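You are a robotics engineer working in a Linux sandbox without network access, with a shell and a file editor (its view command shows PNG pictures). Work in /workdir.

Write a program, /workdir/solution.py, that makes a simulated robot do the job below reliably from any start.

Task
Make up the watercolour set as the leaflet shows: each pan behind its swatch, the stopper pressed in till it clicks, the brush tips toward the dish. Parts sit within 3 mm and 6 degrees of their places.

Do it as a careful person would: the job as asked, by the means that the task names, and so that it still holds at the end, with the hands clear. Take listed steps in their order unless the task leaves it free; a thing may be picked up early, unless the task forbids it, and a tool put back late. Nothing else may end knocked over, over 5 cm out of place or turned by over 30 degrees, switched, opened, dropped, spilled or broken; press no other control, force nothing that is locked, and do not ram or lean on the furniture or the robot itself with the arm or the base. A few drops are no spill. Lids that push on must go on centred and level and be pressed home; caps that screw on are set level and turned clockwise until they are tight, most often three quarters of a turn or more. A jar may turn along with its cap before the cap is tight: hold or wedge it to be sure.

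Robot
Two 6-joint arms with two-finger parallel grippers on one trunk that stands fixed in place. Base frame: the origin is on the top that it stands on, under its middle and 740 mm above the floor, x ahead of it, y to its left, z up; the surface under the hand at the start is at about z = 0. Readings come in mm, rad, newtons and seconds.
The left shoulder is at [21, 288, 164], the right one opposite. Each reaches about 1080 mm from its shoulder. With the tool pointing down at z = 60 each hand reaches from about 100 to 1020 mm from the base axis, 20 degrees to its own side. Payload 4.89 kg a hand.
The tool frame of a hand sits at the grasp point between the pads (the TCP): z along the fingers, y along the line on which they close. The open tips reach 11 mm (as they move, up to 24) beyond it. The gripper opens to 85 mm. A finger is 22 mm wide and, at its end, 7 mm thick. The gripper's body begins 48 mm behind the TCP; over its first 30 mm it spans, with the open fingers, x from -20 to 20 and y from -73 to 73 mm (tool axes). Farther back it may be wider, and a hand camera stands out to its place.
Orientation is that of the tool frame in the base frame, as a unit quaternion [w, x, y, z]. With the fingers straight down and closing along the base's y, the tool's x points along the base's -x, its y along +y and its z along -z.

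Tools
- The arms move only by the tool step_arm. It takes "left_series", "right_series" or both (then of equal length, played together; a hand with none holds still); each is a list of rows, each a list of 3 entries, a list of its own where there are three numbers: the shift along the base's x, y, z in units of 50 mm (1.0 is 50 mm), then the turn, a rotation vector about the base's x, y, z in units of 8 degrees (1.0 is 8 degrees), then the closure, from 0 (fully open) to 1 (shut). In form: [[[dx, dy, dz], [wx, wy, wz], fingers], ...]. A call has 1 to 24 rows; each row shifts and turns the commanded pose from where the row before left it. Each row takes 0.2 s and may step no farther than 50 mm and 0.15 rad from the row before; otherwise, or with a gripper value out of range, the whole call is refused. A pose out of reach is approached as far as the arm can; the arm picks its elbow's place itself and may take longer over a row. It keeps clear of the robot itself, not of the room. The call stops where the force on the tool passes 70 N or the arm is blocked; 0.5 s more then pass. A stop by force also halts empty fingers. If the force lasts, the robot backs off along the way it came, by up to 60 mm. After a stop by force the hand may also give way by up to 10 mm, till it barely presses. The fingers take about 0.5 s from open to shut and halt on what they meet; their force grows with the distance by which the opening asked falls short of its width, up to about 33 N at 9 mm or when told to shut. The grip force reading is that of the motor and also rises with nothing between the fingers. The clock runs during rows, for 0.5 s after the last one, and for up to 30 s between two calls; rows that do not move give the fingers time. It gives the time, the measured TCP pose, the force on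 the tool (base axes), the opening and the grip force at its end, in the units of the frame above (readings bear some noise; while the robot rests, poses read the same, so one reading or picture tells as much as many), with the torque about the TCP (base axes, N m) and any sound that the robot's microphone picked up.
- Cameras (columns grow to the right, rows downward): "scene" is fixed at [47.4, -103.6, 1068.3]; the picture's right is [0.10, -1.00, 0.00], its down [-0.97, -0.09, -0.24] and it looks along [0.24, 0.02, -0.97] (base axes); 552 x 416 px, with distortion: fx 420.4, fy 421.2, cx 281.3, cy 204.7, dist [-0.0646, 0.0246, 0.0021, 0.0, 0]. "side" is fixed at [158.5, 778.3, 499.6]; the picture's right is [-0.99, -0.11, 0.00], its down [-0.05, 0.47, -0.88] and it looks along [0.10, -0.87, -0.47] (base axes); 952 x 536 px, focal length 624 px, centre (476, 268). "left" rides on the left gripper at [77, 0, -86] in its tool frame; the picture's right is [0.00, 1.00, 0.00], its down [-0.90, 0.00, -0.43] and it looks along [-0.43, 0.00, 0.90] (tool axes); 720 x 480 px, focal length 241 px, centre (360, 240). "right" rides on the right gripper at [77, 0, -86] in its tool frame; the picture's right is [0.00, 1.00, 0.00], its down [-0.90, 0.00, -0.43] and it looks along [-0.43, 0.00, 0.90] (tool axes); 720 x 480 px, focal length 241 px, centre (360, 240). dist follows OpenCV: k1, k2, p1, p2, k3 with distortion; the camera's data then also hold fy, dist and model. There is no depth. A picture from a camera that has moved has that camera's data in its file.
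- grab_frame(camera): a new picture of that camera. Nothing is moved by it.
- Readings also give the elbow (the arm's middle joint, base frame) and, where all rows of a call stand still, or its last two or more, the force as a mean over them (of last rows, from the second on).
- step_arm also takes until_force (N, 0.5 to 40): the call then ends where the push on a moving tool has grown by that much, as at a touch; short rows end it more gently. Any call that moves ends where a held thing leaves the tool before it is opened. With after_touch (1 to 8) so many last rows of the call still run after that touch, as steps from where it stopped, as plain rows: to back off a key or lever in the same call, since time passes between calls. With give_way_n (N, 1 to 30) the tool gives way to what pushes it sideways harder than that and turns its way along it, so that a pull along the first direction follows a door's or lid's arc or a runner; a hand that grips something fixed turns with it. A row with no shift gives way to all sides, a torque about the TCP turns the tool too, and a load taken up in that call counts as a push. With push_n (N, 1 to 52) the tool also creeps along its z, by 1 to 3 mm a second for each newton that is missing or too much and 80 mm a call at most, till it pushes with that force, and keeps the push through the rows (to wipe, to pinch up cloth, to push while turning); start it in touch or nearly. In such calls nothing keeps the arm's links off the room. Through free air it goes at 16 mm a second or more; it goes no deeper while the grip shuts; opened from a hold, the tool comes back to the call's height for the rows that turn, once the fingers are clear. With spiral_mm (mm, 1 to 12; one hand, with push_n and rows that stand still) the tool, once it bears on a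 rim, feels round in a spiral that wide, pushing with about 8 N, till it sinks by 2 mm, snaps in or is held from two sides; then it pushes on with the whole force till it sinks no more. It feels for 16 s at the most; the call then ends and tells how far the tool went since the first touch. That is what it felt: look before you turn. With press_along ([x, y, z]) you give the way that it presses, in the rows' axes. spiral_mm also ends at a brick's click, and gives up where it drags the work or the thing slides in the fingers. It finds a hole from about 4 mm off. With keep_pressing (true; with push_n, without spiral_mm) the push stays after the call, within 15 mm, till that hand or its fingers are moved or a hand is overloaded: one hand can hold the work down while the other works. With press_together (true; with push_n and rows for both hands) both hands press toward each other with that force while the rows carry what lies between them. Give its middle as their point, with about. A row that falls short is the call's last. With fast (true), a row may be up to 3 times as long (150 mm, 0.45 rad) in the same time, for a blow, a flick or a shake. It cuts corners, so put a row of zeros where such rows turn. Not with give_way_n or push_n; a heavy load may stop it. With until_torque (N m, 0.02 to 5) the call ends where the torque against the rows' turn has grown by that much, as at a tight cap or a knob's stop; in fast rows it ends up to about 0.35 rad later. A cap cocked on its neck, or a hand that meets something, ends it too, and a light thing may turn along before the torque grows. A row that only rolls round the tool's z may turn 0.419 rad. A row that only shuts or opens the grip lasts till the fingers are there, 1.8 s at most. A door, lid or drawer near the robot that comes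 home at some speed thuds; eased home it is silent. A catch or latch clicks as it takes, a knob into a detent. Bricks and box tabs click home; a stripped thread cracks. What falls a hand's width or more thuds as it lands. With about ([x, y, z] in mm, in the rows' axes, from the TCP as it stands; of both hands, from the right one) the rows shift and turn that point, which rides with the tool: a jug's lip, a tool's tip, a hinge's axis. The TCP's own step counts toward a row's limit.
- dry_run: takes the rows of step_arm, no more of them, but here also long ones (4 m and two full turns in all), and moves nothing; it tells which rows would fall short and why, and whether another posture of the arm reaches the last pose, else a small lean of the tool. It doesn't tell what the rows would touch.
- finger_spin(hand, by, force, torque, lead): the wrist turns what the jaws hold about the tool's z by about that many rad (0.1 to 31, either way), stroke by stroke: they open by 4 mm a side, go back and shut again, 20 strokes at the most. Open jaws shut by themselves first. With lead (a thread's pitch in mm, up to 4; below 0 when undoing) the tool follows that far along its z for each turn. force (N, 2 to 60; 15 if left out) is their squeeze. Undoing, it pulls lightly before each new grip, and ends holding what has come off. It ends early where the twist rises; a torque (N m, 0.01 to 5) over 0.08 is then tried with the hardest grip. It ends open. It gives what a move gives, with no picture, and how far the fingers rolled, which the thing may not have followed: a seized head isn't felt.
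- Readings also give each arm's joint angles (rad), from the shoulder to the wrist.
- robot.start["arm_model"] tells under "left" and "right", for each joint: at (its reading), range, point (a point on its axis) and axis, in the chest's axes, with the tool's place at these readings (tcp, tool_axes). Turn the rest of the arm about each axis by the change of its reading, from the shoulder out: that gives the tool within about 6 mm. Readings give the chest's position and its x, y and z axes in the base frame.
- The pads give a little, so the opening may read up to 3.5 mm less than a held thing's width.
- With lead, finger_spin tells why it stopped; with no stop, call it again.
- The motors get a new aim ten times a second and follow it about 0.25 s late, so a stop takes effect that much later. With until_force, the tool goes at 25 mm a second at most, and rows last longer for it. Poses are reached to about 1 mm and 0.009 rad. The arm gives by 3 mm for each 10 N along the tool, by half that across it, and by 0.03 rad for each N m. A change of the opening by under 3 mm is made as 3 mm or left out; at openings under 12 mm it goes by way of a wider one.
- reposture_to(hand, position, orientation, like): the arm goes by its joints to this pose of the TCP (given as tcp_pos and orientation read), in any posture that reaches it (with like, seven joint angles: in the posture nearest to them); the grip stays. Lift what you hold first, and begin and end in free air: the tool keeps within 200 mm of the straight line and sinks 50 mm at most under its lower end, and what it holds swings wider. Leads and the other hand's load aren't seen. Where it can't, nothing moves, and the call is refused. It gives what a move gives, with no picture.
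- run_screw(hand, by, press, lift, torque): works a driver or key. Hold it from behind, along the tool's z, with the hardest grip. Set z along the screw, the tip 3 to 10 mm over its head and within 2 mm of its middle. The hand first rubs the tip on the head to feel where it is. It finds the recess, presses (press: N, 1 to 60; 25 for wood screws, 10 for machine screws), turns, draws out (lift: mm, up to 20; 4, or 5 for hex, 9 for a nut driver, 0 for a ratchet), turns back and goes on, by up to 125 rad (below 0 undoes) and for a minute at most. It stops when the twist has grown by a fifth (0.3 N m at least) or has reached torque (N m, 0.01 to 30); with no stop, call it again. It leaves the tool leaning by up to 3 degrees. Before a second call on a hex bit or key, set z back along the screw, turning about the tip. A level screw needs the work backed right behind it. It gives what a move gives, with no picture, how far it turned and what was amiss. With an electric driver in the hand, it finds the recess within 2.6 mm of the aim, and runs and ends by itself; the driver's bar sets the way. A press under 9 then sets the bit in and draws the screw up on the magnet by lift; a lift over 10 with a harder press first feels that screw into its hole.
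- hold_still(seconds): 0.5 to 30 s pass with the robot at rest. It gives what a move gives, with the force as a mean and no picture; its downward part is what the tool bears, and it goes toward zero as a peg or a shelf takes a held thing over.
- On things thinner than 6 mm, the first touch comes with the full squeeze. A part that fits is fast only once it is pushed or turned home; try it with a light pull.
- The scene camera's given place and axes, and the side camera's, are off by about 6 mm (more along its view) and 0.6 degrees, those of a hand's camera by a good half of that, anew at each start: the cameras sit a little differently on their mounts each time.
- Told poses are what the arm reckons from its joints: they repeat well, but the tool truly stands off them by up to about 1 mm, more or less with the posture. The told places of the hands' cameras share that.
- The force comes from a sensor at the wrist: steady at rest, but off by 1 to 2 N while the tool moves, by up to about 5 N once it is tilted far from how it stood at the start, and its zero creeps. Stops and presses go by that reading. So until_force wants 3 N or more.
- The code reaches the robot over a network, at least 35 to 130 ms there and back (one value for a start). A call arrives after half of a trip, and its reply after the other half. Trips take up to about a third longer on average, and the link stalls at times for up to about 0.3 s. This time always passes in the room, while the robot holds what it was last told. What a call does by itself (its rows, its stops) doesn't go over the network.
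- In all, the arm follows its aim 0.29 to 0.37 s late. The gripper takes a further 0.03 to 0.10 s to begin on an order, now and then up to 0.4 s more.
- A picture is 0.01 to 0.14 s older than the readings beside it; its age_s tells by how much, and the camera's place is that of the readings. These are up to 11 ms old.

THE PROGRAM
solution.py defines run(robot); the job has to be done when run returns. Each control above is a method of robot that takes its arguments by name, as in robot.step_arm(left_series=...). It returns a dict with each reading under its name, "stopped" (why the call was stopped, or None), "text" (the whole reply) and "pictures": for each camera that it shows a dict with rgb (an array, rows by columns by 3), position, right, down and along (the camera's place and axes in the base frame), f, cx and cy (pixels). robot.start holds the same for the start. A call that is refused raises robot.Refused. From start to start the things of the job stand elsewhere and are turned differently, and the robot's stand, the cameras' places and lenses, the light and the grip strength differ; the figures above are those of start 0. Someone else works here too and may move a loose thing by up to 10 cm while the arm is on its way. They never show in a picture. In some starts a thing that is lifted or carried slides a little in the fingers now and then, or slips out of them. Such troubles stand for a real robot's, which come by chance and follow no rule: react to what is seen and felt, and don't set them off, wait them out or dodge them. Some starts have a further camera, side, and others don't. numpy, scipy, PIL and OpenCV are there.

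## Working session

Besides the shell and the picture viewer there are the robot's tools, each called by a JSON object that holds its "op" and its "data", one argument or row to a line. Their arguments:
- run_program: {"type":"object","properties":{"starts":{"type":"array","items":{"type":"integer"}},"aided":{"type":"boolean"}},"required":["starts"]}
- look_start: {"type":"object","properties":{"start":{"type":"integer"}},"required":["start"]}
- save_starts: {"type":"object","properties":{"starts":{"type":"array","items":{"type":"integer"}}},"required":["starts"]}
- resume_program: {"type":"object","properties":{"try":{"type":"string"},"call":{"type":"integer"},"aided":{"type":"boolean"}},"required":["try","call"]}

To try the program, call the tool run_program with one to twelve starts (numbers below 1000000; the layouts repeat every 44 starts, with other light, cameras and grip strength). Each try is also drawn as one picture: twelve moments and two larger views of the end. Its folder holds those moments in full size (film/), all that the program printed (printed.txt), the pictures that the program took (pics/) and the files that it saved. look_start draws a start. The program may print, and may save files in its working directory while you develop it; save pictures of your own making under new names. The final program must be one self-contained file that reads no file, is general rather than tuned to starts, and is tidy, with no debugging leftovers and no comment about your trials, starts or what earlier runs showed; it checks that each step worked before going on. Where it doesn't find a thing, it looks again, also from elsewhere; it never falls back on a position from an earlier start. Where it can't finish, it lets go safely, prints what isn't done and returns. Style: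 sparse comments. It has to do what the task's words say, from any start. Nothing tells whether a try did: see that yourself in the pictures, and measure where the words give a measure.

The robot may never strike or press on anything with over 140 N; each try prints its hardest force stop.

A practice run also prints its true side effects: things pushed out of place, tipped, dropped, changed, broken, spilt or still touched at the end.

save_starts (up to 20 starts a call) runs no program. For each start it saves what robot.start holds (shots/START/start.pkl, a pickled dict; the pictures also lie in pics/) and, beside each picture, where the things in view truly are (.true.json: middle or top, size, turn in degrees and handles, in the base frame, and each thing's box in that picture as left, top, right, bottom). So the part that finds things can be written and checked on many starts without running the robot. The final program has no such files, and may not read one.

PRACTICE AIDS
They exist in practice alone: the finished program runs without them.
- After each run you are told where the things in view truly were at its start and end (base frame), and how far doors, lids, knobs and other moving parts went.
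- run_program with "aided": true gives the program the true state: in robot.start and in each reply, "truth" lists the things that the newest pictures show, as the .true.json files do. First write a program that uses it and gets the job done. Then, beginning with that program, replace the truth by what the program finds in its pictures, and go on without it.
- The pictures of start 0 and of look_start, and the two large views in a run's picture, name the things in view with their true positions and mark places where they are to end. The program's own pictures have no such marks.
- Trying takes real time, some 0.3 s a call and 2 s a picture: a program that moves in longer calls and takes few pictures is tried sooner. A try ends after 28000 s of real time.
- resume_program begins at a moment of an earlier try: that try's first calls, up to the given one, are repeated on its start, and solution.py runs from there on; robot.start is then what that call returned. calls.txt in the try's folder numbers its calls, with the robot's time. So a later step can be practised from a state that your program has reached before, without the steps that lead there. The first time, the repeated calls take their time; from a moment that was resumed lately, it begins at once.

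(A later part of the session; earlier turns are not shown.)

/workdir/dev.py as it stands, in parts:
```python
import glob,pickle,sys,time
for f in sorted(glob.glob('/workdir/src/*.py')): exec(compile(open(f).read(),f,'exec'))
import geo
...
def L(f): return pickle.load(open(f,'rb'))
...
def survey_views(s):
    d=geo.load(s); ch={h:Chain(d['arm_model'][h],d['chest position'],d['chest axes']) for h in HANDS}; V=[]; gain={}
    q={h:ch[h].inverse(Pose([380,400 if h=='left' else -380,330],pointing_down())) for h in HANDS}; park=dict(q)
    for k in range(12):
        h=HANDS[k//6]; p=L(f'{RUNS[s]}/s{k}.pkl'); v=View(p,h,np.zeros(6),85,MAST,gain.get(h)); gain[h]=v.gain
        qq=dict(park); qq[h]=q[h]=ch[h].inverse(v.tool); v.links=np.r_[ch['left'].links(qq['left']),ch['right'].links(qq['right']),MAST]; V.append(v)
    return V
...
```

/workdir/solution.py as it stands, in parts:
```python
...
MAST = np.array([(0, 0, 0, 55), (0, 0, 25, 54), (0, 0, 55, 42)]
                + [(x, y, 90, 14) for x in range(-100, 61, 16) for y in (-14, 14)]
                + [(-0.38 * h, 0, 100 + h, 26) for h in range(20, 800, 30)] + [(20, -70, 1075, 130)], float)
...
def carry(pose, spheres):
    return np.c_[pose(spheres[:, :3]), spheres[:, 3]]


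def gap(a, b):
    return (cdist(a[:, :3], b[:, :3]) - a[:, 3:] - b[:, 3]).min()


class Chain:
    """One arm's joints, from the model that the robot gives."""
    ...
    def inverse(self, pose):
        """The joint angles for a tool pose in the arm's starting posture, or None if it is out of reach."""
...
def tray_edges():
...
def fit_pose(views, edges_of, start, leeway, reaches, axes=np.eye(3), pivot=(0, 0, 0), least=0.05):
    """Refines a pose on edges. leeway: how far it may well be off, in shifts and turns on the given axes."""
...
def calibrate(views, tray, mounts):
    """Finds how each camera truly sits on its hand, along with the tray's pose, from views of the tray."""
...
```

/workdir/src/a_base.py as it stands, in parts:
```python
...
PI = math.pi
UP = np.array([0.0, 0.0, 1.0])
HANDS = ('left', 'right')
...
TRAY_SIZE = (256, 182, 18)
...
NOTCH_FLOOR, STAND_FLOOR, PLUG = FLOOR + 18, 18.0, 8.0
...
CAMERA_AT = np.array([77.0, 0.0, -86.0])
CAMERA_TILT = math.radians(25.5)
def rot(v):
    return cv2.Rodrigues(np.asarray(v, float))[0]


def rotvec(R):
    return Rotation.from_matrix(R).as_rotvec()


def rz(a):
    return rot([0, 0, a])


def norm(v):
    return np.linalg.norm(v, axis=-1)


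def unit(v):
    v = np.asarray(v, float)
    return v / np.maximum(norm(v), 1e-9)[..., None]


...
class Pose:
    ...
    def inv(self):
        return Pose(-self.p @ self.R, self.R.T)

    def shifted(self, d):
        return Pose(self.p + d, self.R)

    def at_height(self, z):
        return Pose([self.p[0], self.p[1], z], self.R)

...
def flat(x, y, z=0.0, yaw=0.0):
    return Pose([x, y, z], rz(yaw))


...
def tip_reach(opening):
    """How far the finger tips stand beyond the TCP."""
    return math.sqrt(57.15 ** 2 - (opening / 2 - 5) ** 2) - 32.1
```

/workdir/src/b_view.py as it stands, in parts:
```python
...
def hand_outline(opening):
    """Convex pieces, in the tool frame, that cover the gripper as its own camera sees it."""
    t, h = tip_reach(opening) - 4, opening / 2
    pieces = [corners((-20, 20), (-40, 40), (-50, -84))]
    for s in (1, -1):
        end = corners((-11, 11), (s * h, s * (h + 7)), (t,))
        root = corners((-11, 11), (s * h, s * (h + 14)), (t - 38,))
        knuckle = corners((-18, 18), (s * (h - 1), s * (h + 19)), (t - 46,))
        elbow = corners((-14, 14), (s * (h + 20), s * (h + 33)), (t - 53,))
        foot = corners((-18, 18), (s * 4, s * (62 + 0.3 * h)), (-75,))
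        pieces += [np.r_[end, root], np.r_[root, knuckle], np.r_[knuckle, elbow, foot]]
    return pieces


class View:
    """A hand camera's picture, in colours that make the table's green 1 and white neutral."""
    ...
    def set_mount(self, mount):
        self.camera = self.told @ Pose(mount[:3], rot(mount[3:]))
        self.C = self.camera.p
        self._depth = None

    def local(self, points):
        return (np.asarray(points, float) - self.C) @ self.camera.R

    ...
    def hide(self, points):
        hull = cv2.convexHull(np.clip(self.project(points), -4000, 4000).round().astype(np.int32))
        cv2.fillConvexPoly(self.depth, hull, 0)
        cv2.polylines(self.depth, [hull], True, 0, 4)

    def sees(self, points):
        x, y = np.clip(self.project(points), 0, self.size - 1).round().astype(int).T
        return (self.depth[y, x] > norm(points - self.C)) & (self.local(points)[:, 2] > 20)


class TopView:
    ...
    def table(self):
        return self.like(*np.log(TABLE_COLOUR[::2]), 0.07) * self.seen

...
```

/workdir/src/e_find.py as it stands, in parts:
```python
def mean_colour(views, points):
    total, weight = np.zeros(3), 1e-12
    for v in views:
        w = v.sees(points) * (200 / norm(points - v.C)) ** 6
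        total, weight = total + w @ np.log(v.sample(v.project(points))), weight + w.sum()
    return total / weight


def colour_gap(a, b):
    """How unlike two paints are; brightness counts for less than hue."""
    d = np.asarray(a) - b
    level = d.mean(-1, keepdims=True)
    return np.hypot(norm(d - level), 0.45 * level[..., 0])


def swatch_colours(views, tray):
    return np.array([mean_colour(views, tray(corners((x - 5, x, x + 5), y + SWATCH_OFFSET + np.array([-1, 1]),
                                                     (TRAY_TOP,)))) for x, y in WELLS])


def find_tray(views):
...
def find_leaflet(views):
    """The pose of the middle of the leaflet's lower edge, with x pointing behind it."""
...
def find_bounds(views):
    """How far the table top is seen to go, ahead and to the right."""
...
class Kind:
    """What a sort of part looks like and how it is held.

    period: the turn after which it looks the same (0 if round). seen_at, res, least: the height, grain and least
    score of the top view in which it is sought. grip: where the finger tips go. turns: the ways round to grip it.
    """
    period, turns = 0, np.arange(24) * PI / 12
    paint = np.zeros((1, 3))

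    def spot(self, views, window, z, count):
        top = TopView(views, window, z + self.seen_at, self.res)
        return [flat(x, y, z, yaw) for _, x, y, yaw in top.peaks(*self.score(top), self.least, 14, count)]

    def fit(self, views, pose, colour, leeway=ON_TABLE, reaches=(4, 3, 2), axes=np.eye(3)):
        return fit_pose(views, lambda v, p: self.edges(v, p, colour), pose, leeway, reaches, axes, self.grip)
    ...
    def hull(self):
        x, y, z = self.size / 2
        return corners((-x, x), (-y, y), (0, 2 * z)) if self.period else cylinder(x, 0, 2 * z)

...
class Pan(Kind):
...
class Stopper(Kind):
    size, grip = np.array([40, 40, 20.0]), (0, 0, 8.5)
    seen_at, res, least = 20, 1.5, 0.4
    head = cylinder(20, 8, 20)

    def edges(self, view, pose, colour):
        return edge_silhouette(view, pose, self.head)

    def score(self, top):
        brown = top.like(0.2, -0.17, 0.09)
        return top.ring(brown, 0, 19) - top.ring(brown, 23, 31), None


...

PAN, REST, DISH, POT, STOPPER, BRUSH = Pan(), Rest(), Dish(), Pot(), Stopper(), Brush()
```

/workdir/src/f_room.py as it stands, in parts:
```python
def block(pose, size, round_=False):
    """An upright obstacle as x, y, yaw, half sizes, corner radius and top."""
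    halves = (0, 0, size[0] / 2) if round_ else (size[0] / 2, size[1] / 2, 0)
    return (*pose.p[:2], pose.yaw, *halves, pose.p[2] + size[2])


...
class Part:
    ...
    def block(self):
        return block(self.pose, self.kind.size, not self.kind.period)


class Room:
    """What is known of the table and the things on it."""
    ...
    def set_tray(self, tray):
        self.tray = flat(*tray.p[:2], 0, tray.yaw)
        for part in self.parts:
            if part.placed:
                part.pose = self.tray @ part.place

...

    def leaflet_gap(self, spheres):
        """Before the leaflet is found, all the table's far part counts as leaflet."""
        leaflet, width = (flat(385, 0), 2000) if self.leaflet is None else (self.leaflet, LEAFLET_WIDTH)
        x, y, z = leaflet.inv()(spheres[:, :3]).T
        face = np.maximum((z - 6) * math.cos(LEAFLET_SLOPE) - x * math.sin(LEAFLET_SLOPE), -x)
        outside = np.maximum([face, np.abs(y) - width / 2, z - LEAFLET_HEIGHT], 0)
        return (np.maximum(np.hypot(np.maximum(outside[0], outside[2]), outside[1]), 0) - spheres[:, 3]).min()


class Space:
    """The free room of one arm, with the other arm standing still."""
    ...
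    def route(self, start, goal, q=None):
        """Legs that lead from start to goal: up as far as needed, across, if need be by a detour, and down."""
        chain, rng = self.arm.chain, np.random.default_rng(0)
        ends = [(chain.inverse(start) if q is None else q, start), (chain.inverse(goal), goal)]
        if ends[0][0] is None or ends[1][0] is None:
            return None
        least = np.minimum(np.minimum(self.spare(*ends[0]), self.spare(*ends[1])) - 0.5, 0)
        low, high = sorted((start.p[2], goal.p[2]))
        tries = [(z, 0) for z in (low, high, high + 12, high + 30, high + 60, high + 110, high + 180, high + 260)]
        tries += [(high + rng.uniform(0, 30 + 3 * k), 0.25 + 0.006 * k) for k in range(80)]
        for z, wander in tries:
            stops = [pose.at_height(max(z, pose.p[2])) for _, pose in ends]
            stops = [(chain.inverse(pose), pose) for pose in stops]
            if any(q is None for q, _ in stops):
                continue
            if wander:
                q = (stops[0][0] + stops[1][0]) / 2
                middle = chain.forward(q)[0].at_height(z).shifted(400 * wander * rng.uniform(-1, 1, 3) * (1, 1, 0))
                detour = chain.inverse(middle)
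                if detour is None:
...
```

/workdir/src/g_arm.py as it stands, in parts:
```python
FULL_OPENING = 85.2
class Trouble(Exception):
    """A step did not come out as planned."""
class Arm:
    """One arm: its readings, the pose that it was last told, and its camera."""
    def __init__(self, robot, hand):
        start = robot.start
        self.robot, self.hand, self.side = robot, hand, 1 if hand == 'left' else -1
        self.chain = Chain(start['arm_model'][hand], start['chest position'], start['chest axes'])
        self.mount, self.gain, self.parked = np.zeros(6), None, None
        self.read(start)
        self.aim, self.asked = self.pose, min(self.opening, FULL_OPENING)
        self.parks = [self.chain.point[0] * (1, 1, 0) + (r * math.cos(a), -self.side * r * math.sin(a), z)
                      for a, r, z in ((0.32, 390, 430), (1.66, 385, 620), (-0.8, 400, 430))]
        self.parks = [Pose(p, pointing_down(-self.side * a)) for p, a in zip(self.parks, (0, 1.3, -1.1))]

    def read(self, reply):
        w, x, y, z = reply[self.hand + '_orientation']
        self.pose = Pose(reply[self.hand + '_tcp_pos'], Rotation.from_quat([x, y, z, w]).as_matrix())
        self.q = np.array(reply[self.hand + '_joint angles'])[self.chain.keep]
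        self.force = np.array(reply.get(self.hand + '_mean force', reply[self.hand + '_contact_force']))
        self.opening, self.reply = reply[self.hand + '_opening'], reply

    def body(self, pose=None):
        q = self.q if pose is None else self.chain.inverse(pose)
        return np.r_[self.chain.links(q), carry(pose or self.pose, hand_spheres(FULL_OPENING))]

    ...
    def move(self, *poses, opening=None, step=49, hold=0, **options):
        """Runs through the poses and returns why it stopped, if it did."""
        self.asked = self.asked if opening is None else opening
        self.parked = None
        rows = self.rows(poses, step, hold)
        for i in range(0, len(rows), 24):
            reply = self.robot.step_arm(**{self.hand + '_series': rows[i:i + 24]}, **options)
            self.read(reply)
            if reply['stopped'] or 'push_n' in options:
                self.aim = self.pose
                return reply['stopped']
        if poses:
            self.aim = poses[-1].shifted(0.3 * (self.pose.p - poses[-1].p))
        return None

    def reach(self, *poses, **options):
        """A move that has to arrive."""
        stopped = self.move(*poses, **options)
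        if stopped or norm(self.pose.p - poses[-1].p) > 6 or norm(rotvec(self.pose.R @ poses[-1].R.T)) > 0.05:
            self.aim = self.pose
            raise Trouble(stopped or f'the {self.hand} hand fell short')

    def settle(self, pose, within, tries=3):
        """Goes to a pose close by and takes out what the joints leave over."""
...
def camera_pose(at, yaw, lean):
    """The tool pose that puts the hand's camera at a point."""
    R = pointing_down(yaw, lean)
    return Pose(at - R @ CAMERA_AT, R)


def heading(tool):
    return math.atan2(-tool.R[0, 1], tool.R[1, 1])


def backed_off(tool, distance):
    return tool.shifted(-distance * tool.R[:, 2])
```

```bash
cd /workdir && python - <<'E'
s=open('src/a_base.py').read(); s=s.replace("- 32.1","- 32.9"); open('src/a_base.py','w').write(s)
s=open('src/b_view.py').read(); s=s.replace("tip_reach(opening) - 4,","tip_reach(opening) - 3,"); open('src/b_view.py','w').write(s)
s=open('src/g_arm.py').read()
s=s.replace("""            if reply['stopped'] or 'push_n' in options:
                self.aim = self.pose
                return reply['stopped']
""","""            why = reply['stopped'] or next((key for key in reply if 'out of reach' in key), None)
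            if why or 'push_n' in options:
                self.aim = self.pose
                return why
""")
s=s.replace("""        if stopped or norm(self.pose.p - poses[-1].p) > 6 or norm(rotvec(self.pose.R @ poses[-1].R.T)) > 0.05:
            self.aim = self.pose
            raise Trouble(stopped or f'the {self.hand} hand fell short')""","""        if stopped:
            raise Trouble(stopped)""")
open('src/g_arm.py','w').write(s)
s=open('src/f_room.py').read()
s=s.replace("""        low, high = sorted((start.p[2], goal.p[2]))
        tries = [(z, 0) for z in (low, high, high + 12, high + 30, high + 60, high + 110, high + 180, high + 260)]
""","""        low, high = sorted((start.p[2], goal.p[2]))
        hang = max((self.hand[:, 3] - self.hand[:, :3] @ pose.R[2]).max() for _, pose in ends)
        low, high = max(low, CRUISE + hang), max(high, CRUISE + hang)
        tries = [(z, 0) for z in (low, high, high + 12, high + 30, high + 60, high + 110, high + 180, high + 260)]
""")
s="CRUISE = 46.0\n\n\n"+s
s=s.replace('''    def leaflet_gap(self''','''    def on_tray(self, point, margin=0):
        return (np.abs(self.tray.inv()(point)[:2]) < np.array(TRAY_SIZE[:2]) / 2 + margin).all()

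    def add_stand(self, brush):
        self.stand += [block(brush.at_height(0) @ flat(x, 0), size)
                       for x, size in ((-20, (98, 46, 8)), (-53, (13, 46, 26)), (9, (13, 46, 26)))]

    def leaflet_gap(self''')
open('src/f_room.py','w').write(s)
E
cat > src/h_eyes.py <<'E'
# Camera places for the left hand, as x, y, z, yaw and lean in degrees; the right hand's are mirrored.
SURVEY = [(290, 300, 310, 0, -25), (290, 290, 300, 0, 5), (290, 60, 300, 0, 5), (250, 20, 300, 0, -25),
          (300, -70, 230, 60, -8), (300, 70, 230, -80, -8)]
TABLE = (-40, -620, 680, 560)


def window_round(point, reach):
    return point[0] - reach, point[1] - reach, point[0] + reach, point[1] + reach


def nearest_views(views, point, count=4):
    point = np.asarray(point, float)
    return sorted((v for v in views if v.sees(point[None])[0]), key=lambda v: norm(v.C - point))[:count]


class Body:
    """Both arms in the room: moving about and looking."""

    def __init__(self, robot):
        self.arms = [Arm(robot, hand) for hand in HANDS]
        self.active, self.room = self.arms[0], Room()

    def other(self, arm):
        return self.arms[arm is self.arms[0]]

    def travel(self, arm, goal, opening=None, but=(), load=None, step=49):
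        widest = arm.opening if opening is None else max(opening, arm.opening)
        legs = Space(self.room, arm, self.other(arm).body(), widest, but, load).route(arm.pose, goal, arm.q)
        if legs is None:
            raise Trouble(f'no free way for the {arm.hand} hand')
        for i, leg in enumerate(legs):
            arm.reach(*leg, step=step, opening=opening if i or len(legs) == 1 else None, hold=i == len(legs) - 1)
        if not legs:
            arm.move(opening=opening, hold=2)

    def park(self, arm, park=0):
        if arm.parked != park:
            try:
                self.travel(arm, arm.parks[park])
            except Trouble:
                other = self.other(arm)
                self.travel(other, other.parks[0])
                other.parked = 0
                self.travel(arm, arm.parks[park])
            arm.parked = park

    def use(self, arm, park=0):
        self.park(self.other(arm), park)
        self.active = arm

    def usable_parks(self, arm):
        """The places where the other arm can wait, its present one first, each with the room it takes."""
        other = self.other(arm)
        space = Space(self.room, other, arm.body()[:5], FULL_OPENING)
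        order = sorted(range(len(other.parks)), key=lambda k: k != other.parked)
        return [(k, other.body(other.parks[k])) for k in order if space.fits(other.parks[k]) > 0]

    def look(self, arm):
        links = np.r_[arm.chain.links(arm.q)[:Chain.WRIST.start], self.other(arm).body(), MAST]
        return arm.picture(links, self.room.leaflet)

    def look_round(self):
        views = []
        for arm in (self.active, self.other(self.active)):
            self.use(arm)
            for x, y, z, yaw, lean in SURVEY:
                pose = camera_pose((x, y * arm.side, z), math.radians(yaw * arm.side), math.radians(lean))
                try:
                    self.travel(arm, pose, FULL_OPENING)
                    views.append(self.look(arm))
                except Trouble as trouble:
                    print(f'One view left out: {trouble}')
        return views

    def look_at(self, point, distance, earlier=()):
        """A picture of a point from where it is in plain sight, and not from the side of the earlier views."""
        options = []
        for arm in self.arms:
            park, others = self.usable_parks(arm)[0]
            space = Space(self.room, arm, others, FULL_OPENING)
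            for yaw, lean in itertools.product(np.arange(12) * PI / 6, np.radians([-22, -5, 12])):
                sight = rz(yaw) @ [math.sin(CAMERA_TILT + lean), 0, -math.cos(CAMERA_TILT + lean)]
                pose = camera_pose(point - distance * sight, yaw, lean)
                q = arm.chain.inverse(pose)
                if q is None or space.spare(q, pose).min() < 0:
                    continue
                line = np.c_[point - np.linspace(25, distance, 12)[:, None] * sight, np.full(12, 15)]
                if min(gap(line, np.r_[others, MAST, arm.chain.links(q)[:Chain.WRIST.start]]),
                       self.room.leaflet_gap(line) + 10) < 0:
                    continue
                alike = max((unit(point - v.C) @ sight for v in earlier), default=0)
                cost = np.abs(q - arm.q).max() + 2 * (arm is not self.active) + 12 * max(alike - 0.8, 0) + lean
                options.append((cost, arm, park, pose))
        for _, arm, park, pose in sorted(options, key=lambda o: o[0])[:6]:
            try:
                self.use(arm, park)
                self.travel(arm, pose, FULL_OPENING)
                return [self.look(arm)]
            except Trouble:
                continue
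        return []

    def survey(self):
        """Finds the tray, the cameras' true mounts, the leaflet, the walls and the parts."""
        room, views, tray = self.room, [], None
        for _ in range(2):
            views += self.look_round()
            tray = find_tray(views)
            if tray is not None:
                break
        else:
            raise Trouble('the tray was not found')
        tray, mounts = calibrate(views, tray, {arm.hand: arm.mount for arm in self.arms})
        for arm in self.arms:
            arm.mount = mounts[arm.hand]
        room.set_tray(tray)
        room.leaflet = find_leaflet(views)
        for view in views:
            view.leaflet = room.leaflet
            view.set_mount(view.mount)
        room.far, room.right = find_bounds(views)
        for part, colour in zip(room.parts, swatch_colours(views, tray)):
            part.colour = colour
        self.take_stock(views, TABLE, first=True)
        for part in room.parts:
            if part.kind is BRUSH and part.pose is not None and part.pose.p[2] > 0:
                room.add_stand(part.pose)

    def sightings(self, kind, views, window, first):
        """Loose things of one kind, each as its quality, pose and colour."""
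        room, found = self.room, []
        levels = [0.0, STAND_FLOOR] if kind is BRUSH or not first else [0.0]
        for z in levels:
            for pose in kind.spot(views, window, z, 30 if kind is PAN else 8):
                if room.leaflet is not None and room.leaflet_gap(np.r_[pose.p[:2], 0, 0][None]) < 3:
                    continue
                if room.on_tray(pose.p) != (z > 0) and (kind is not BRUSH or room.on_tray(pose.p)):
                    continue
                near = nearest_views(views, pose(kind.seen_at * UP))
                colour = mean_colour(near, pose(kind.paint))
                fit = kind.fit(near, pose, colour)
                if fit.support > 0.45 and fit.count > 20:
                    found.append((fit.support, fit.pose, colour))
        distinct = []
        for sighting in sorted(found, key=lambda s: -s[0]):
            if all(norm(sighting[1].p[:2] - s[1].p[:2]) > 14 for s in distinct):
                distinct.append(sighting)
        return distinct

    def take_stock(self, views, window, first=False):
        """Brings the places of the loose parts in a window up to date."""
        def inside(part):
            return part.pose is None or ((part.pose.p[:2] > window[:2]) & (part.pose.p[:2] < window[2:])).all()

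        for kind in KINDS:
            alike = [p for p in self.room.parts if p.kind is kind]
            wanted = [p for p in alike if not p.placed and inside(p)]
            if not wanted:
                continue
            taken = [p.pose.p[:2] for p in alike if p not in wanted]
            found = [s for s in self.sightings(kind, views, window, first)
                     if all(norm(s[1].p[:2] - xy) > 12 for xy in taken)]
            cost = np.full((len(wanted), len(found) + len(wanted)), 1.0)
            for (i, part), (j, (quality, pose, colour)) in itertools.product(enumerate(wanted), enumerate(found)):
                cost[i, j] = 0.5 * (1 - quality) + (3 * colour_gap(colour, part.colour) if kind is PAN else 0)
                if part.pose is not None:
                    cost[i, j] += 0.05 * min(norm(pose.p - part.pose.p) / 50, 1) - 0.1
            for i, j in zip(*linear_sum_assignment(cost)):
                part = wanted[i]
                if j < len(found):
                    part.pose = found[j][1]
                    dbg('stock', part.name, part.pose.p, np.degrees(part.pose.yaw), found[j][0], cost[i, j])
                elif part.pose is not None and len(nearest_views(views, part.pose(kind.size[2] * UP))) > 1:
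                    part.pose = None

    def search(self, part, near=None):
        """Looks for a part round the place where it was last, then all over the table."""
        part.pose = None
        if near is not None:
            point, views = np.r_[near[:2], 10], []
            for distance in (230, 230, 290):
                views += self.look_at(point, distance, views)
                if len(views) > 1:
                    self.take_stock(views, window_round(point, 150))
                    if part.pose is not None:
                        return
        views = self.look_round()
        self.take_stock(views, TABLE)
        for x, y in itertools.product((70, 200, 540), (-420, -250, -100, 100, 250, 400)):
            if part.pose is not None:
                return
            point = np.array([x, y, 10.0])
            more = self.look_at(point, 240)
            views += more
            if more:
                self.take_stock(nearest_views(views, point, 3), window_round(point, 130))
        if part.pose is None:
            raise Trouble(f'the {part.name} was not found')
E
cat > src/i_job.py <<'E'
LEANS = [np.radians(group) for group in ([0], [-12, 12], [-24, 22], [-36], [-48])]
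LOOK_FROM, HOVER = 42.0, 16.0


@dataclass
class Grasp:
    arm: Arm
    park: int
    turn: float
    lean: float
    opening: float
    goal: Pose
    held: Pose = None
    bias: Pose = None

    @property
    def key(self):
        return self.arm.hand, round(self.turn, 2), round(self.lean, 2)


class Job(Body):
    """Picks each part up and sets it into its place."""

    def ways_round(self, kind, goal):
        turns = {0: np.arange(12) * PI / 6, PI: (0, PI), 2 * PI: (0,)}[kind.period]
        return [goal @ flat(0, 0, 0, turn) for turn in turns]

    def grips(self, part, leans, banned):
        """The ways to grip a part where it lies, best first."""
        kind, options = part.kind, []
        for arm in self.arms:
            parks, spaces = self.usable_parks(arm), {}
            for turn, lean in itertools.product(kind.turns, leans):
                tool = part.pose @ kind.hold(turn, lean)
                stops = [(arm.chain.inverse(p), p) for p in (tool, backed_off(tool, LOOK_FROM))]
                if any(q is None for q, _ in stops):
                    continue
                for (park, others), slack in itertools.product(parks, (13, 7)):
                    opening = kind.width(turn) + slack
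                    if (park, opening) not in spaces:
                        spaces[park, opening] = Space(self.room, arm, others, opening, [part])
                    spare = min(spaces[park, opening].spare(q, p, 1).min() for q, p in stops)
                    grasp = Grasp(arm, park, turn, lean, opening, None)
                    if spare > 0 and grasp.key not in banned:
                        cost = (1.5 * (arm is not self.active) + (park != parks[0][0]) + 0.15 * (13 - slack)
                                - 0.2 * min(spare, 5) + 0.3 * abs(stops[0][0][5])
                                + (kind.period and abs(math.sin(turn))) + norm(tool.p - arm.chain.point[0]) / 500)
                        options.append((cost, grasp, others))
                        break
        return [option[1:] for option in sorted(options, key=lambda o: o[0])]

    def plan(self, part, goals, banned):
        """A grip that also lets the part be carried to one of the goals and be let go there."""
        kind = part.kind
        but = [p for p in self.room.parts if p is part or (kind is STOPPER and p.kind is POT)]
        for leans in LEANS:
            for grasp, others in self.grips(part, leans, banned)[:10]:
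                arm, hold = grasp.arm, kind.hold(grasp.turn, grasp.lean)
                space = Space(self.room, arm, others, kind.width(grasp.turn) + 6, but)
                loaded = Space(self.room, arm, others, kind.width(grasp.turn), [part], self.load(part, hold.inv()))
                start = self.lifted(part.pose @ hold)
                roll = arm.chain.inverse(part.pose @ hold)[5]
                for goal in goals:
                    options = []
                    for pose in self.ways_round(kind, goal):
                        tool = pose @ hold
                        q = arm.chain.inverse(tool)
                        if q is not None and space.spare(q, tool, 0.2).min() > 0:
                            off = norm(tool(CAMERA_AT)[:2] - self.room.tray((-25, 20, 0))[:2])
                            options.append((0.2 * abs(q[5] - roll) + max(off, 60) / 60, pose))
                    for _, pose in sorted(options, key=lambda o: o[0])[:2]:
                        if loaded.route(start, (pose @ hold).shifted(HOVER * UP)) is not None:
                            grasp.goal = pose
                            return grasp
        return None

    @staticmethod
    def lifted(tool):
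        return backed_off(tool, 24).shifted(3 * UP)

    @staticmethod
    def load(part, held):
        """Spheres round a held part, with room for it to slide down a little."""
        spheres = part.kind.spheres()
        spheres[:, 2] -= 4
        return carry(held, spheres)

    def take(self, part, grasp):
        arm, kind = grasp.arm, part.kind
        hold, width = kind.hold(grasp.turn, grasp.lean), kind.width(grasp.turn)
        self.use(arm, grasp.park)
        self.travel(arm, backed_off(part.pose @ hold, LOOK_FROM), grasp.opening)
        view = self.look(arm)
        fit = kind.fit([view], part.pose, part.colour, reaches=(6, 3, 2))
        dbg('pre', part.name, fit.support, fit.count, fit.pose.p - part.pose.p)
        if fit.support < 0.55 or (kind is PAN and colour_gap(mean_colour([view], fit.pose(kind.paint)), part.colour) > 0.3):
            raise Trouble(f'the {part.name} is not where it was')
        part.pose = fit.pose if kind.period else Pose(fit.pose.p, part.pose.R)
        tool = (part.pose @ hold).shifted(arm.pose.p - view.tool.p)
        arm.reach(backed_off(tool, 24), step=25)
        if arm.move(tool, step=5, until_force=6):
            raise Trouble(f'the fingers met something at the {part.name}')
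        arm.settle(tool, 0.8, 2)
        dbg('at', arm.pose.p - tool.p)
        arm.move(opening=0, hold=3)
        dbg('grip', arm.opening, arm.force)
        if abs(arm.opening - width + 0.7) > 3:
            raise Trouble(f'the fingers missed the {part.name}')
        view = self.look(arm)
        fit = kind.fit([view], part.pose, part.colour)
        if fit.support < 0.5:
            raise Trouble(f'the {part.name} does not sit well in the fingers')
        part.pose = fit.pose
        grasp.held, grasp.bias = view.tool.inv() @ fit.pose, flat(0, 0)
        grasp.bias = self.in_hand(view, part, grasp).pose.inv() @ fit.pose
        dbg('held', fit.support, grasp.held.p, 'bias', grasp.bias.p, np.degrees(rotvec(grasp.bias.R)))

    def in_hand(self, view, part, grasp):
        """The held part in a picture. It can slide down between the pads, and swing about the line between them."""
        start, axes = view.tool @ grasp.held @ grasp.bias.inv(), rz(heading(view.tool))
        leeway = (0.03, 0.3, 4, 0.003, 0.03, 0.01 if part.kind.period else 1e-4)
        fits = []
        for slide in (0, 4, 8, 12):
            fits.append(part.kind.fit([view], start.shifted(-slide * UP), part.colour, leeway, (5, 3, 2), axes))
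            if fits[-1].support > 0.8:
                break
        fit = max(fits, key=lambda f: f.support)
        fit.pose = fit.pose @ grasp.bias
        return fit

    def check_held(self, part, grasp):
        if abs(grasp.arm.opening - part.kind.width(grasp.turn) + 0.7) > 3.5:
            raise Trouble(f'the {part.name} slipped out of the fingers')

    def carry_over(self, part, grasp):
        arm = grasp.arm
        tool = arm.aim
        arm.reach(tool.shifted(3 * UP), self.lifted(tool), step=12)
        self.check_held(part, grasp)
        self.travel(arm, (grasp.goal @ grasp.held.inv()).shifted(HOVER * UP), None, [part],
                    self.load(part, grasp.held), 36)
        self.check_held(part, grasp)

    def see_tray(self, view, near):
        """The tray as this very picture shows it."""
        room = self.room
        for part in room.parts:
            if part.placed and view.local(part.pose.p)[2] > 40:
                view.hide(part.pose(part.kind.hull()))
        edges = tray_edges()
        edges = edges[norm(room.tray(edges[:, :3]) - near) < 170]
        for reaches in ((4, 2, 2), (10, 6, 3, 2)):
            fit = fit_pose([view], lambda v, p: edges, room.tray, (3, 3, 1, 0.004, 0.004, 0.02), reaches,
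                           pivot=room.tray.inv()(near))
            if fit.support > 0.7:
                break
        dbg('  tray', fit.support, fit.count, fit.pose.p - room.tray.p, np.degrees(fit.pose.yaw - room.tray.yaw))
        if fit.support < 0.55:
            raise Trouble('the tray is not where it was')
        room.set_tray(fit.pose)
        return fit.pose

    def put(self, part, grasp, place):
        """Sets the held part into its place, given in the tray's frame."""
        arm, kind = grasp.arm, part.kind
        for attempt in range(7):
            self.check_held(part, grasp)
            view = self.look(arm)
            fit = self.in_hand(view, part, grasp)
            if fit.support < 0.45:
                raise Trouble(f'the {part.name} has turned in the fingers')
            view.hide(fit.pose(kind.hull()))
            goal = self.see_tray(view, self.room.tray(place.p)) @ place
            goal = goal @ flat(0, 0, 0, 0 if kind.period else (goal.inv() @ fit.pose).yaw)
            rel = goal.inv() @ fit.pose
            dbg('  hand', fit.support, 'slid', (grasp.held.inv() @ view.tool.inv() @ fit.pose).p, np.degrees(rotvec((grasp.held.inv() @ view.tool.inv() @ fit.pose).R)), 'rel', rel.p, np.degrees(rotvec(rel.R)))
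            seat = goal @ fit.pose.inv() @ arm.pose
            above = seat.shifted((kind.entry + 2) * UP)
            if attempt:
                arm.reach(arm.aim.at_height(above.p[2]))
            arm.settle(above, 0.35)
            miss = arm.pose.p - above.p
            if attempt in (3, 5):
                arm.move(hold=3, push_n=8, spiral_mm=3)
            else:
                stopped = arm.move(arm.aim.shifted(-(kind.entry + 4.5) * UP), step=2, until_force=7)
            dbg('  down', attempt, 'miss', miss, 'end', arm.pose.p - seat.p, arm.force, (arm.reply['stopped'] or '')[:18], arm.reply.get('sound'))
            self.check_held(part, grasp)
            if arm.pose.p[2] - seat.p[2] < kind.entry - 3.2:
                return seat
        raise Trouble(f'the {part.name} does not go into its place')

    def press_home(self, arm, seat):
        arm.move(arm.aim.shifted(-18 * UP), step=1.5, until_force=36)
        dbg('press', arm.pose.p - seat.p, arm.force, arm.reply['text'].split('chest axes')[1][50:], list(arm.reply))

    def let_go(self, part, grasp):
        arm = grasp.arm
        arm.move(opening=part.kind.width(grasp.turn) + 6, hold=3)
        arm.reach(backed_off(arm.aim, 14), backed_off(arm.aim, LOOK_FROM), step=14, hold=1)

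    def seated(self, part, view):
        """Whether a part is seen in its place."""
        part.placed = False
        guess = self.room.tray @ part.place
        fit = part.kind.fit([view], guess, part.colour)
        view.hide(fit.pose(part.kind.hull()))
        off = (self.see_tray(view, guess.p) @ part.place).inv() @ fit.pose
        dbg('seated', part.name, fit.support, fit.count, off.p, np.degrees(off.yaw))
        return fit.support > 0.5 and norm(off.p[:2]) < 2.2 and (not part.kind.period or abs(off.yaw) < 0.07)

    def fetch(self, part, banned):
        if part.pose is None:
            self.search(part)
        grasp = self.plan(part, [self.room.tray @ part.place], banned)
        if grasp is None:
            raise Trouble(f'there is no way to grip the {part.name}')
        dbg('plan', part.name, grasp.key, grasp.park, grasp.opening, grasp.arm.reply['t'])
        place = self.room.tray.inv() @ grasp.goal
        self.take(part, grasp)
        self.carry_over(part, grasp)
        seat = self.put(part, grasp, place)
        if part.kind is STOPPER:
            self.press_home(grasp.arm, seat)
        self.let_go(part, grasp)
        part.pose = self.room.tray @ part.place
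        if not self.seated(part, self.look(grasp.arm)):
            raise Trouble(f'the {part.name} does not sit in its place')
        part.placed = True

    def make_up(self):
        self.survey()
        for part in self.room.parts:
            banned = set()
            for _ in range(2):
                try:
                    self.fetch(part, banned)
                    break
                except Trouble as trouble:
                    print(f'{part.name}: {trouble}')
                    arm = self.active
                    where = arm.pose.p
                    arm.move(opening=min(FULL_OPENING, max(arm.opening, 20) + 10), hold=3)
                    arm.move(backed_off(arm.pose, 50))
                    try:
                        self.search(part, where)
                    except Trouble as trouble:
                        print(trouble)
                        break
        for arm in self.arms:
            self.park(arm)
        print('Not done:', [p.name for p in self.room.parts if not p.placed])


def run(robot):
    Job(robot).make_up()
E
python - <<'E'
s=open('/workdir/src/e_find.py').read()
s=s.replace("PAN, REST, DISH, POT, STOPPER, BRUSH = Pan()","KINDS = PAN, REST, DISH, POT, STOPPER, BRUSH = Pan()")
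s=s.replace("period, turns = 0, np.arange(24) * PI / 12","period, turns, entry = 0, np.arange(24) * PI / 12, 6.0")
s=s.replace("size, grip = np.array([40, 40, 20.0]), (0, 0, 8.5)","size, grip, entry = np.array([40, 40, 20.0]), (0, 0, 8.5), PLUG")
open('/workdir/src/e_find.py','w').write(s)
s=open('/workdir/src/b_view.py').read()
s=s.replace("        self.camera = self.told @ Pose(mount[:3], rot(mount[3:]))","        self.mount, self.camera = mount, self.told @ Pose(mount[:3], rot(mount[3:]))")
open('/workdir/src/b_view.py','w').write(s)
E
cat > xdbg.py <<'E'
import pickle as _pk
np.set_printoptions(suppress=True,linewidth=200,precision=2)
_N=[0]
def dbg(*a):
    print(*[round(float(x),2) if isinstance(x,(float,np.floating)) else x for x in a])
def _picture(self,links,leaflet):
    picture=self.robot.grab_frame(camera=self.hand)['pictures'][self.hand]
    view=View(picture,self.hand,self.mount,self.opening,links,self.gain,leaflet)
    p=dict(picture); p['rgb']=cv2.imencode('.png',p['rgb'])[1]
    _pk.dump((p,self.hand,self.mount,self.opening,links.astype(np.float32),self.gain,None if leaflet is None else (leaflet.p,leaflet.R)),open(f'v{_N[0]:03d}.pkl','wb'))
    print(f'[v{_N[0]}]',end=' '); _N[0]+=1
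    self.gain=view.gain
    return view
Arm.picture=_picture
_run=run
def run(robot):
    try: _run(robot)
    finally: print('\n'+' '*2600+'\nend')
E
cat > build.py <<'E'
import glob,sys,re
src=''.join(open(f).read().rstrip('\n')+'\n\n\n' for f in sorted(glob.glob('/workdir/src/*.py')))
if len(sys.argv)==1: src=re.sub(r'^ *dbg\(.*\n','',src,flags=re.M)
for f in sys.argv[1:]: src+=open(f).read().rstrip('\n')+'\n\n\n'
open('/workdir/solution.py','w').write(src.rstrip('\n')+'\n')
E
cat >> dev.py <<'E'
def dbg(*a): print(*[round(float(x),2) if isinstance(x,(float,np.floating)) else x for x in a])
def RV(run,k):
    p,h,m,o,l,g,lf=L(glob.glob(f'runs/{run}/v{k:03d}.pkl')[0]); p['rgb']=cv2.imdecode(p['rgb'],1)
    return View(p,h,m,o,l.astype(float),g,None if lf is None else Pose(*lf))
def vis(v): return (255*np.clip(v.img/2.1,0,1)**0.8).astype(np.uint8)
E
cat > t9.py <<'E'
exec(open('dev.py').read())
_d=dbg
for s in map(int,sys.argv[1:]):
    class R: start=geo.load(s)
    J=Job(R); V=survey_views(s); J.look_round=lambda:V; dbg=lambda *a:None
    t=time.time(); J.survey(); print('START',s,round(time.time()-t,1),[p.name for p in J.room.parts if p.pose is None])
    for a in J.arms: a.pose=a.parks[0]; a.q=a.chain.inverse(a.pose); a.parked=0
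    out=[]
    for p in J.room.parts:
        if p.pose is None: continue
        t=time.time(); g=J.plan(p,[J.room.tray@p.place],set())
        if g is None: out.append(f'\n   !!{p.name} {p.pose.p[:2].round()} {np.degrees(p.pose.yaw):.0f} NONE ({time.time()-t:.1f}s)\n')
        else:
            out.append(f'{p.name.split()[0]}:{g.arm.hand[0]}'+(f' park{g.park}' if g.park else '')+(f' lean{np.degrees(g.lean):.0f}@{p.pose.p[:2].round()}' if g.lean else '')+(' X' if p.kind.period and abs(np.sin(g.turn))>.5 else '')+(' tight' if g.opening-p.kind.width(g.turn)<10 else '')+(f' ({time.time()-t:.1f}s)' if time.time()-t>1 else ''))
            J.active=g.arm; J.other(g.arm).parked=g.park; g.arm.parked=None
        p.placed=True; J.room.set_tray(J.room.tray)
    print(', '.join(out))
E
python t9.py 0 1 5 9 11 14 15 19 20 25 30
```

```text
START 0 8.4 []
yellow:l X, orange:l, red:l, pink:l, purple:l, blue:l, teal:l, green:l, beige:l, brown:l, grey:l lean12@[110.  35.], black:l, pot:l lean12@[ 250. -462.], dish:l, stopper:l, left:l, right:l X, back:l, front:l
START 1 7.2 []
yellow:l, orange:r park1, red:r park1, pink:r park1, purple:r park1, blue:r park1, teal:r park1, green:r park1, beige:r park1, brown:r park1, grey:r park1, black:r park1, pot:l, dish:l park1, stopper:l park1, left:l park1, right:l park1, back:l park1, front:l park1
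START 5 6.9 []
yellow:l, orange:l, red:l, pink:l, purple:l, blue:r park1 lean12@[124. 324.], teal:r park1, green:r park1, beige:r park1, brown:l, grey:l, black:r, pot:l, dish:l park1, stopper:l park1, left:l park1, right:l park1, back:l park1, front:l park1
START 9 7.6 []
yellow:l, orange:l, red:l, pink:l, purple:l, blue:l, teal:l, green:l, beige:l, brown:l, grey:l, black:l, pot:l, dish:l, stopper:l, left:l, right:r, back:r, front:r
START 11 6.7 []
yellow:l, orange:l, red:l, pink:l, purple:l, blue:r, teal:r, green:r, beige:r park1, brown:r park1, grey:r park1, black:r park1, pot:r park1 lean-12@[86. 31.], dish:l park1, stopper:l park1, left:l park1, right:l park1, back:l park1, front:l park1
START 14 6.5 []
yellow:l, orange:r park1, red:r park1, pink:r park1, purple:r park1, blue:r park1 lean-36@[135. 323.], teal:r park1, green:r park1, beige:r park1, brown:r park1, grey:r park1, black:r park1, pot:r park1, dish:l park1, stopper:l park1, left:l park1, right:l park1 lean-12@[  15. -136.], back:l park1, front:l park1
START 15 7.2 []
yellow:l, orange:l, red:l, pink:l, purple:l, blue:r, teal:r, green:r, beige:r, brown:r, grey:r, black:r, pot:r, dish:l, stopper:l, left:l, right:l park1 lean-24@[ 51. -75.], back:l park1, front:l park1
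START 19 8.4 []
yellow:l, orange:r park1, red:r park1, pink:r park1, purple:r park1, blue:r park1, teal:r park1, green:r park1, beige:r park1, brown:r park1, grey:r park1, black:r park1, pot:r park1, dish:l park1, stopper:l park1, left:l park1 X, right:l park1, back:l park1, front:l park1
START 20 7.2 []
yellow:l, orange:l, red:l, pink:l, purple:l, blue:r, teal:r, green:r, beige:r park1, brown:r park1, grey:r park1, black:r park1, pot:r park1, dish:l, stopper:l, left:l X, right:l park1, back:l park1, front:l park1
START 25 7.3 []
yellow:l, orange:l, red:l, pink:r, purple:r, blue:r park1, teal:r park1, green:r park1, beige:r park1, brown:r park1, grey:r park1, black:r park1, pot:r park1, dish:l, stopper:l, left:l, right:r, back:r, front:r
START 30 7.6 []
yellow:l, orange:r park1, red:r park1, pink:l, purple:l, blue:r, teal:r, green:r, beige:r, brown:r, grey:r, black:r, pot:r, dish:r, stopper:r, left:l park1, right:l park1, back:l park1, front:l park1
```

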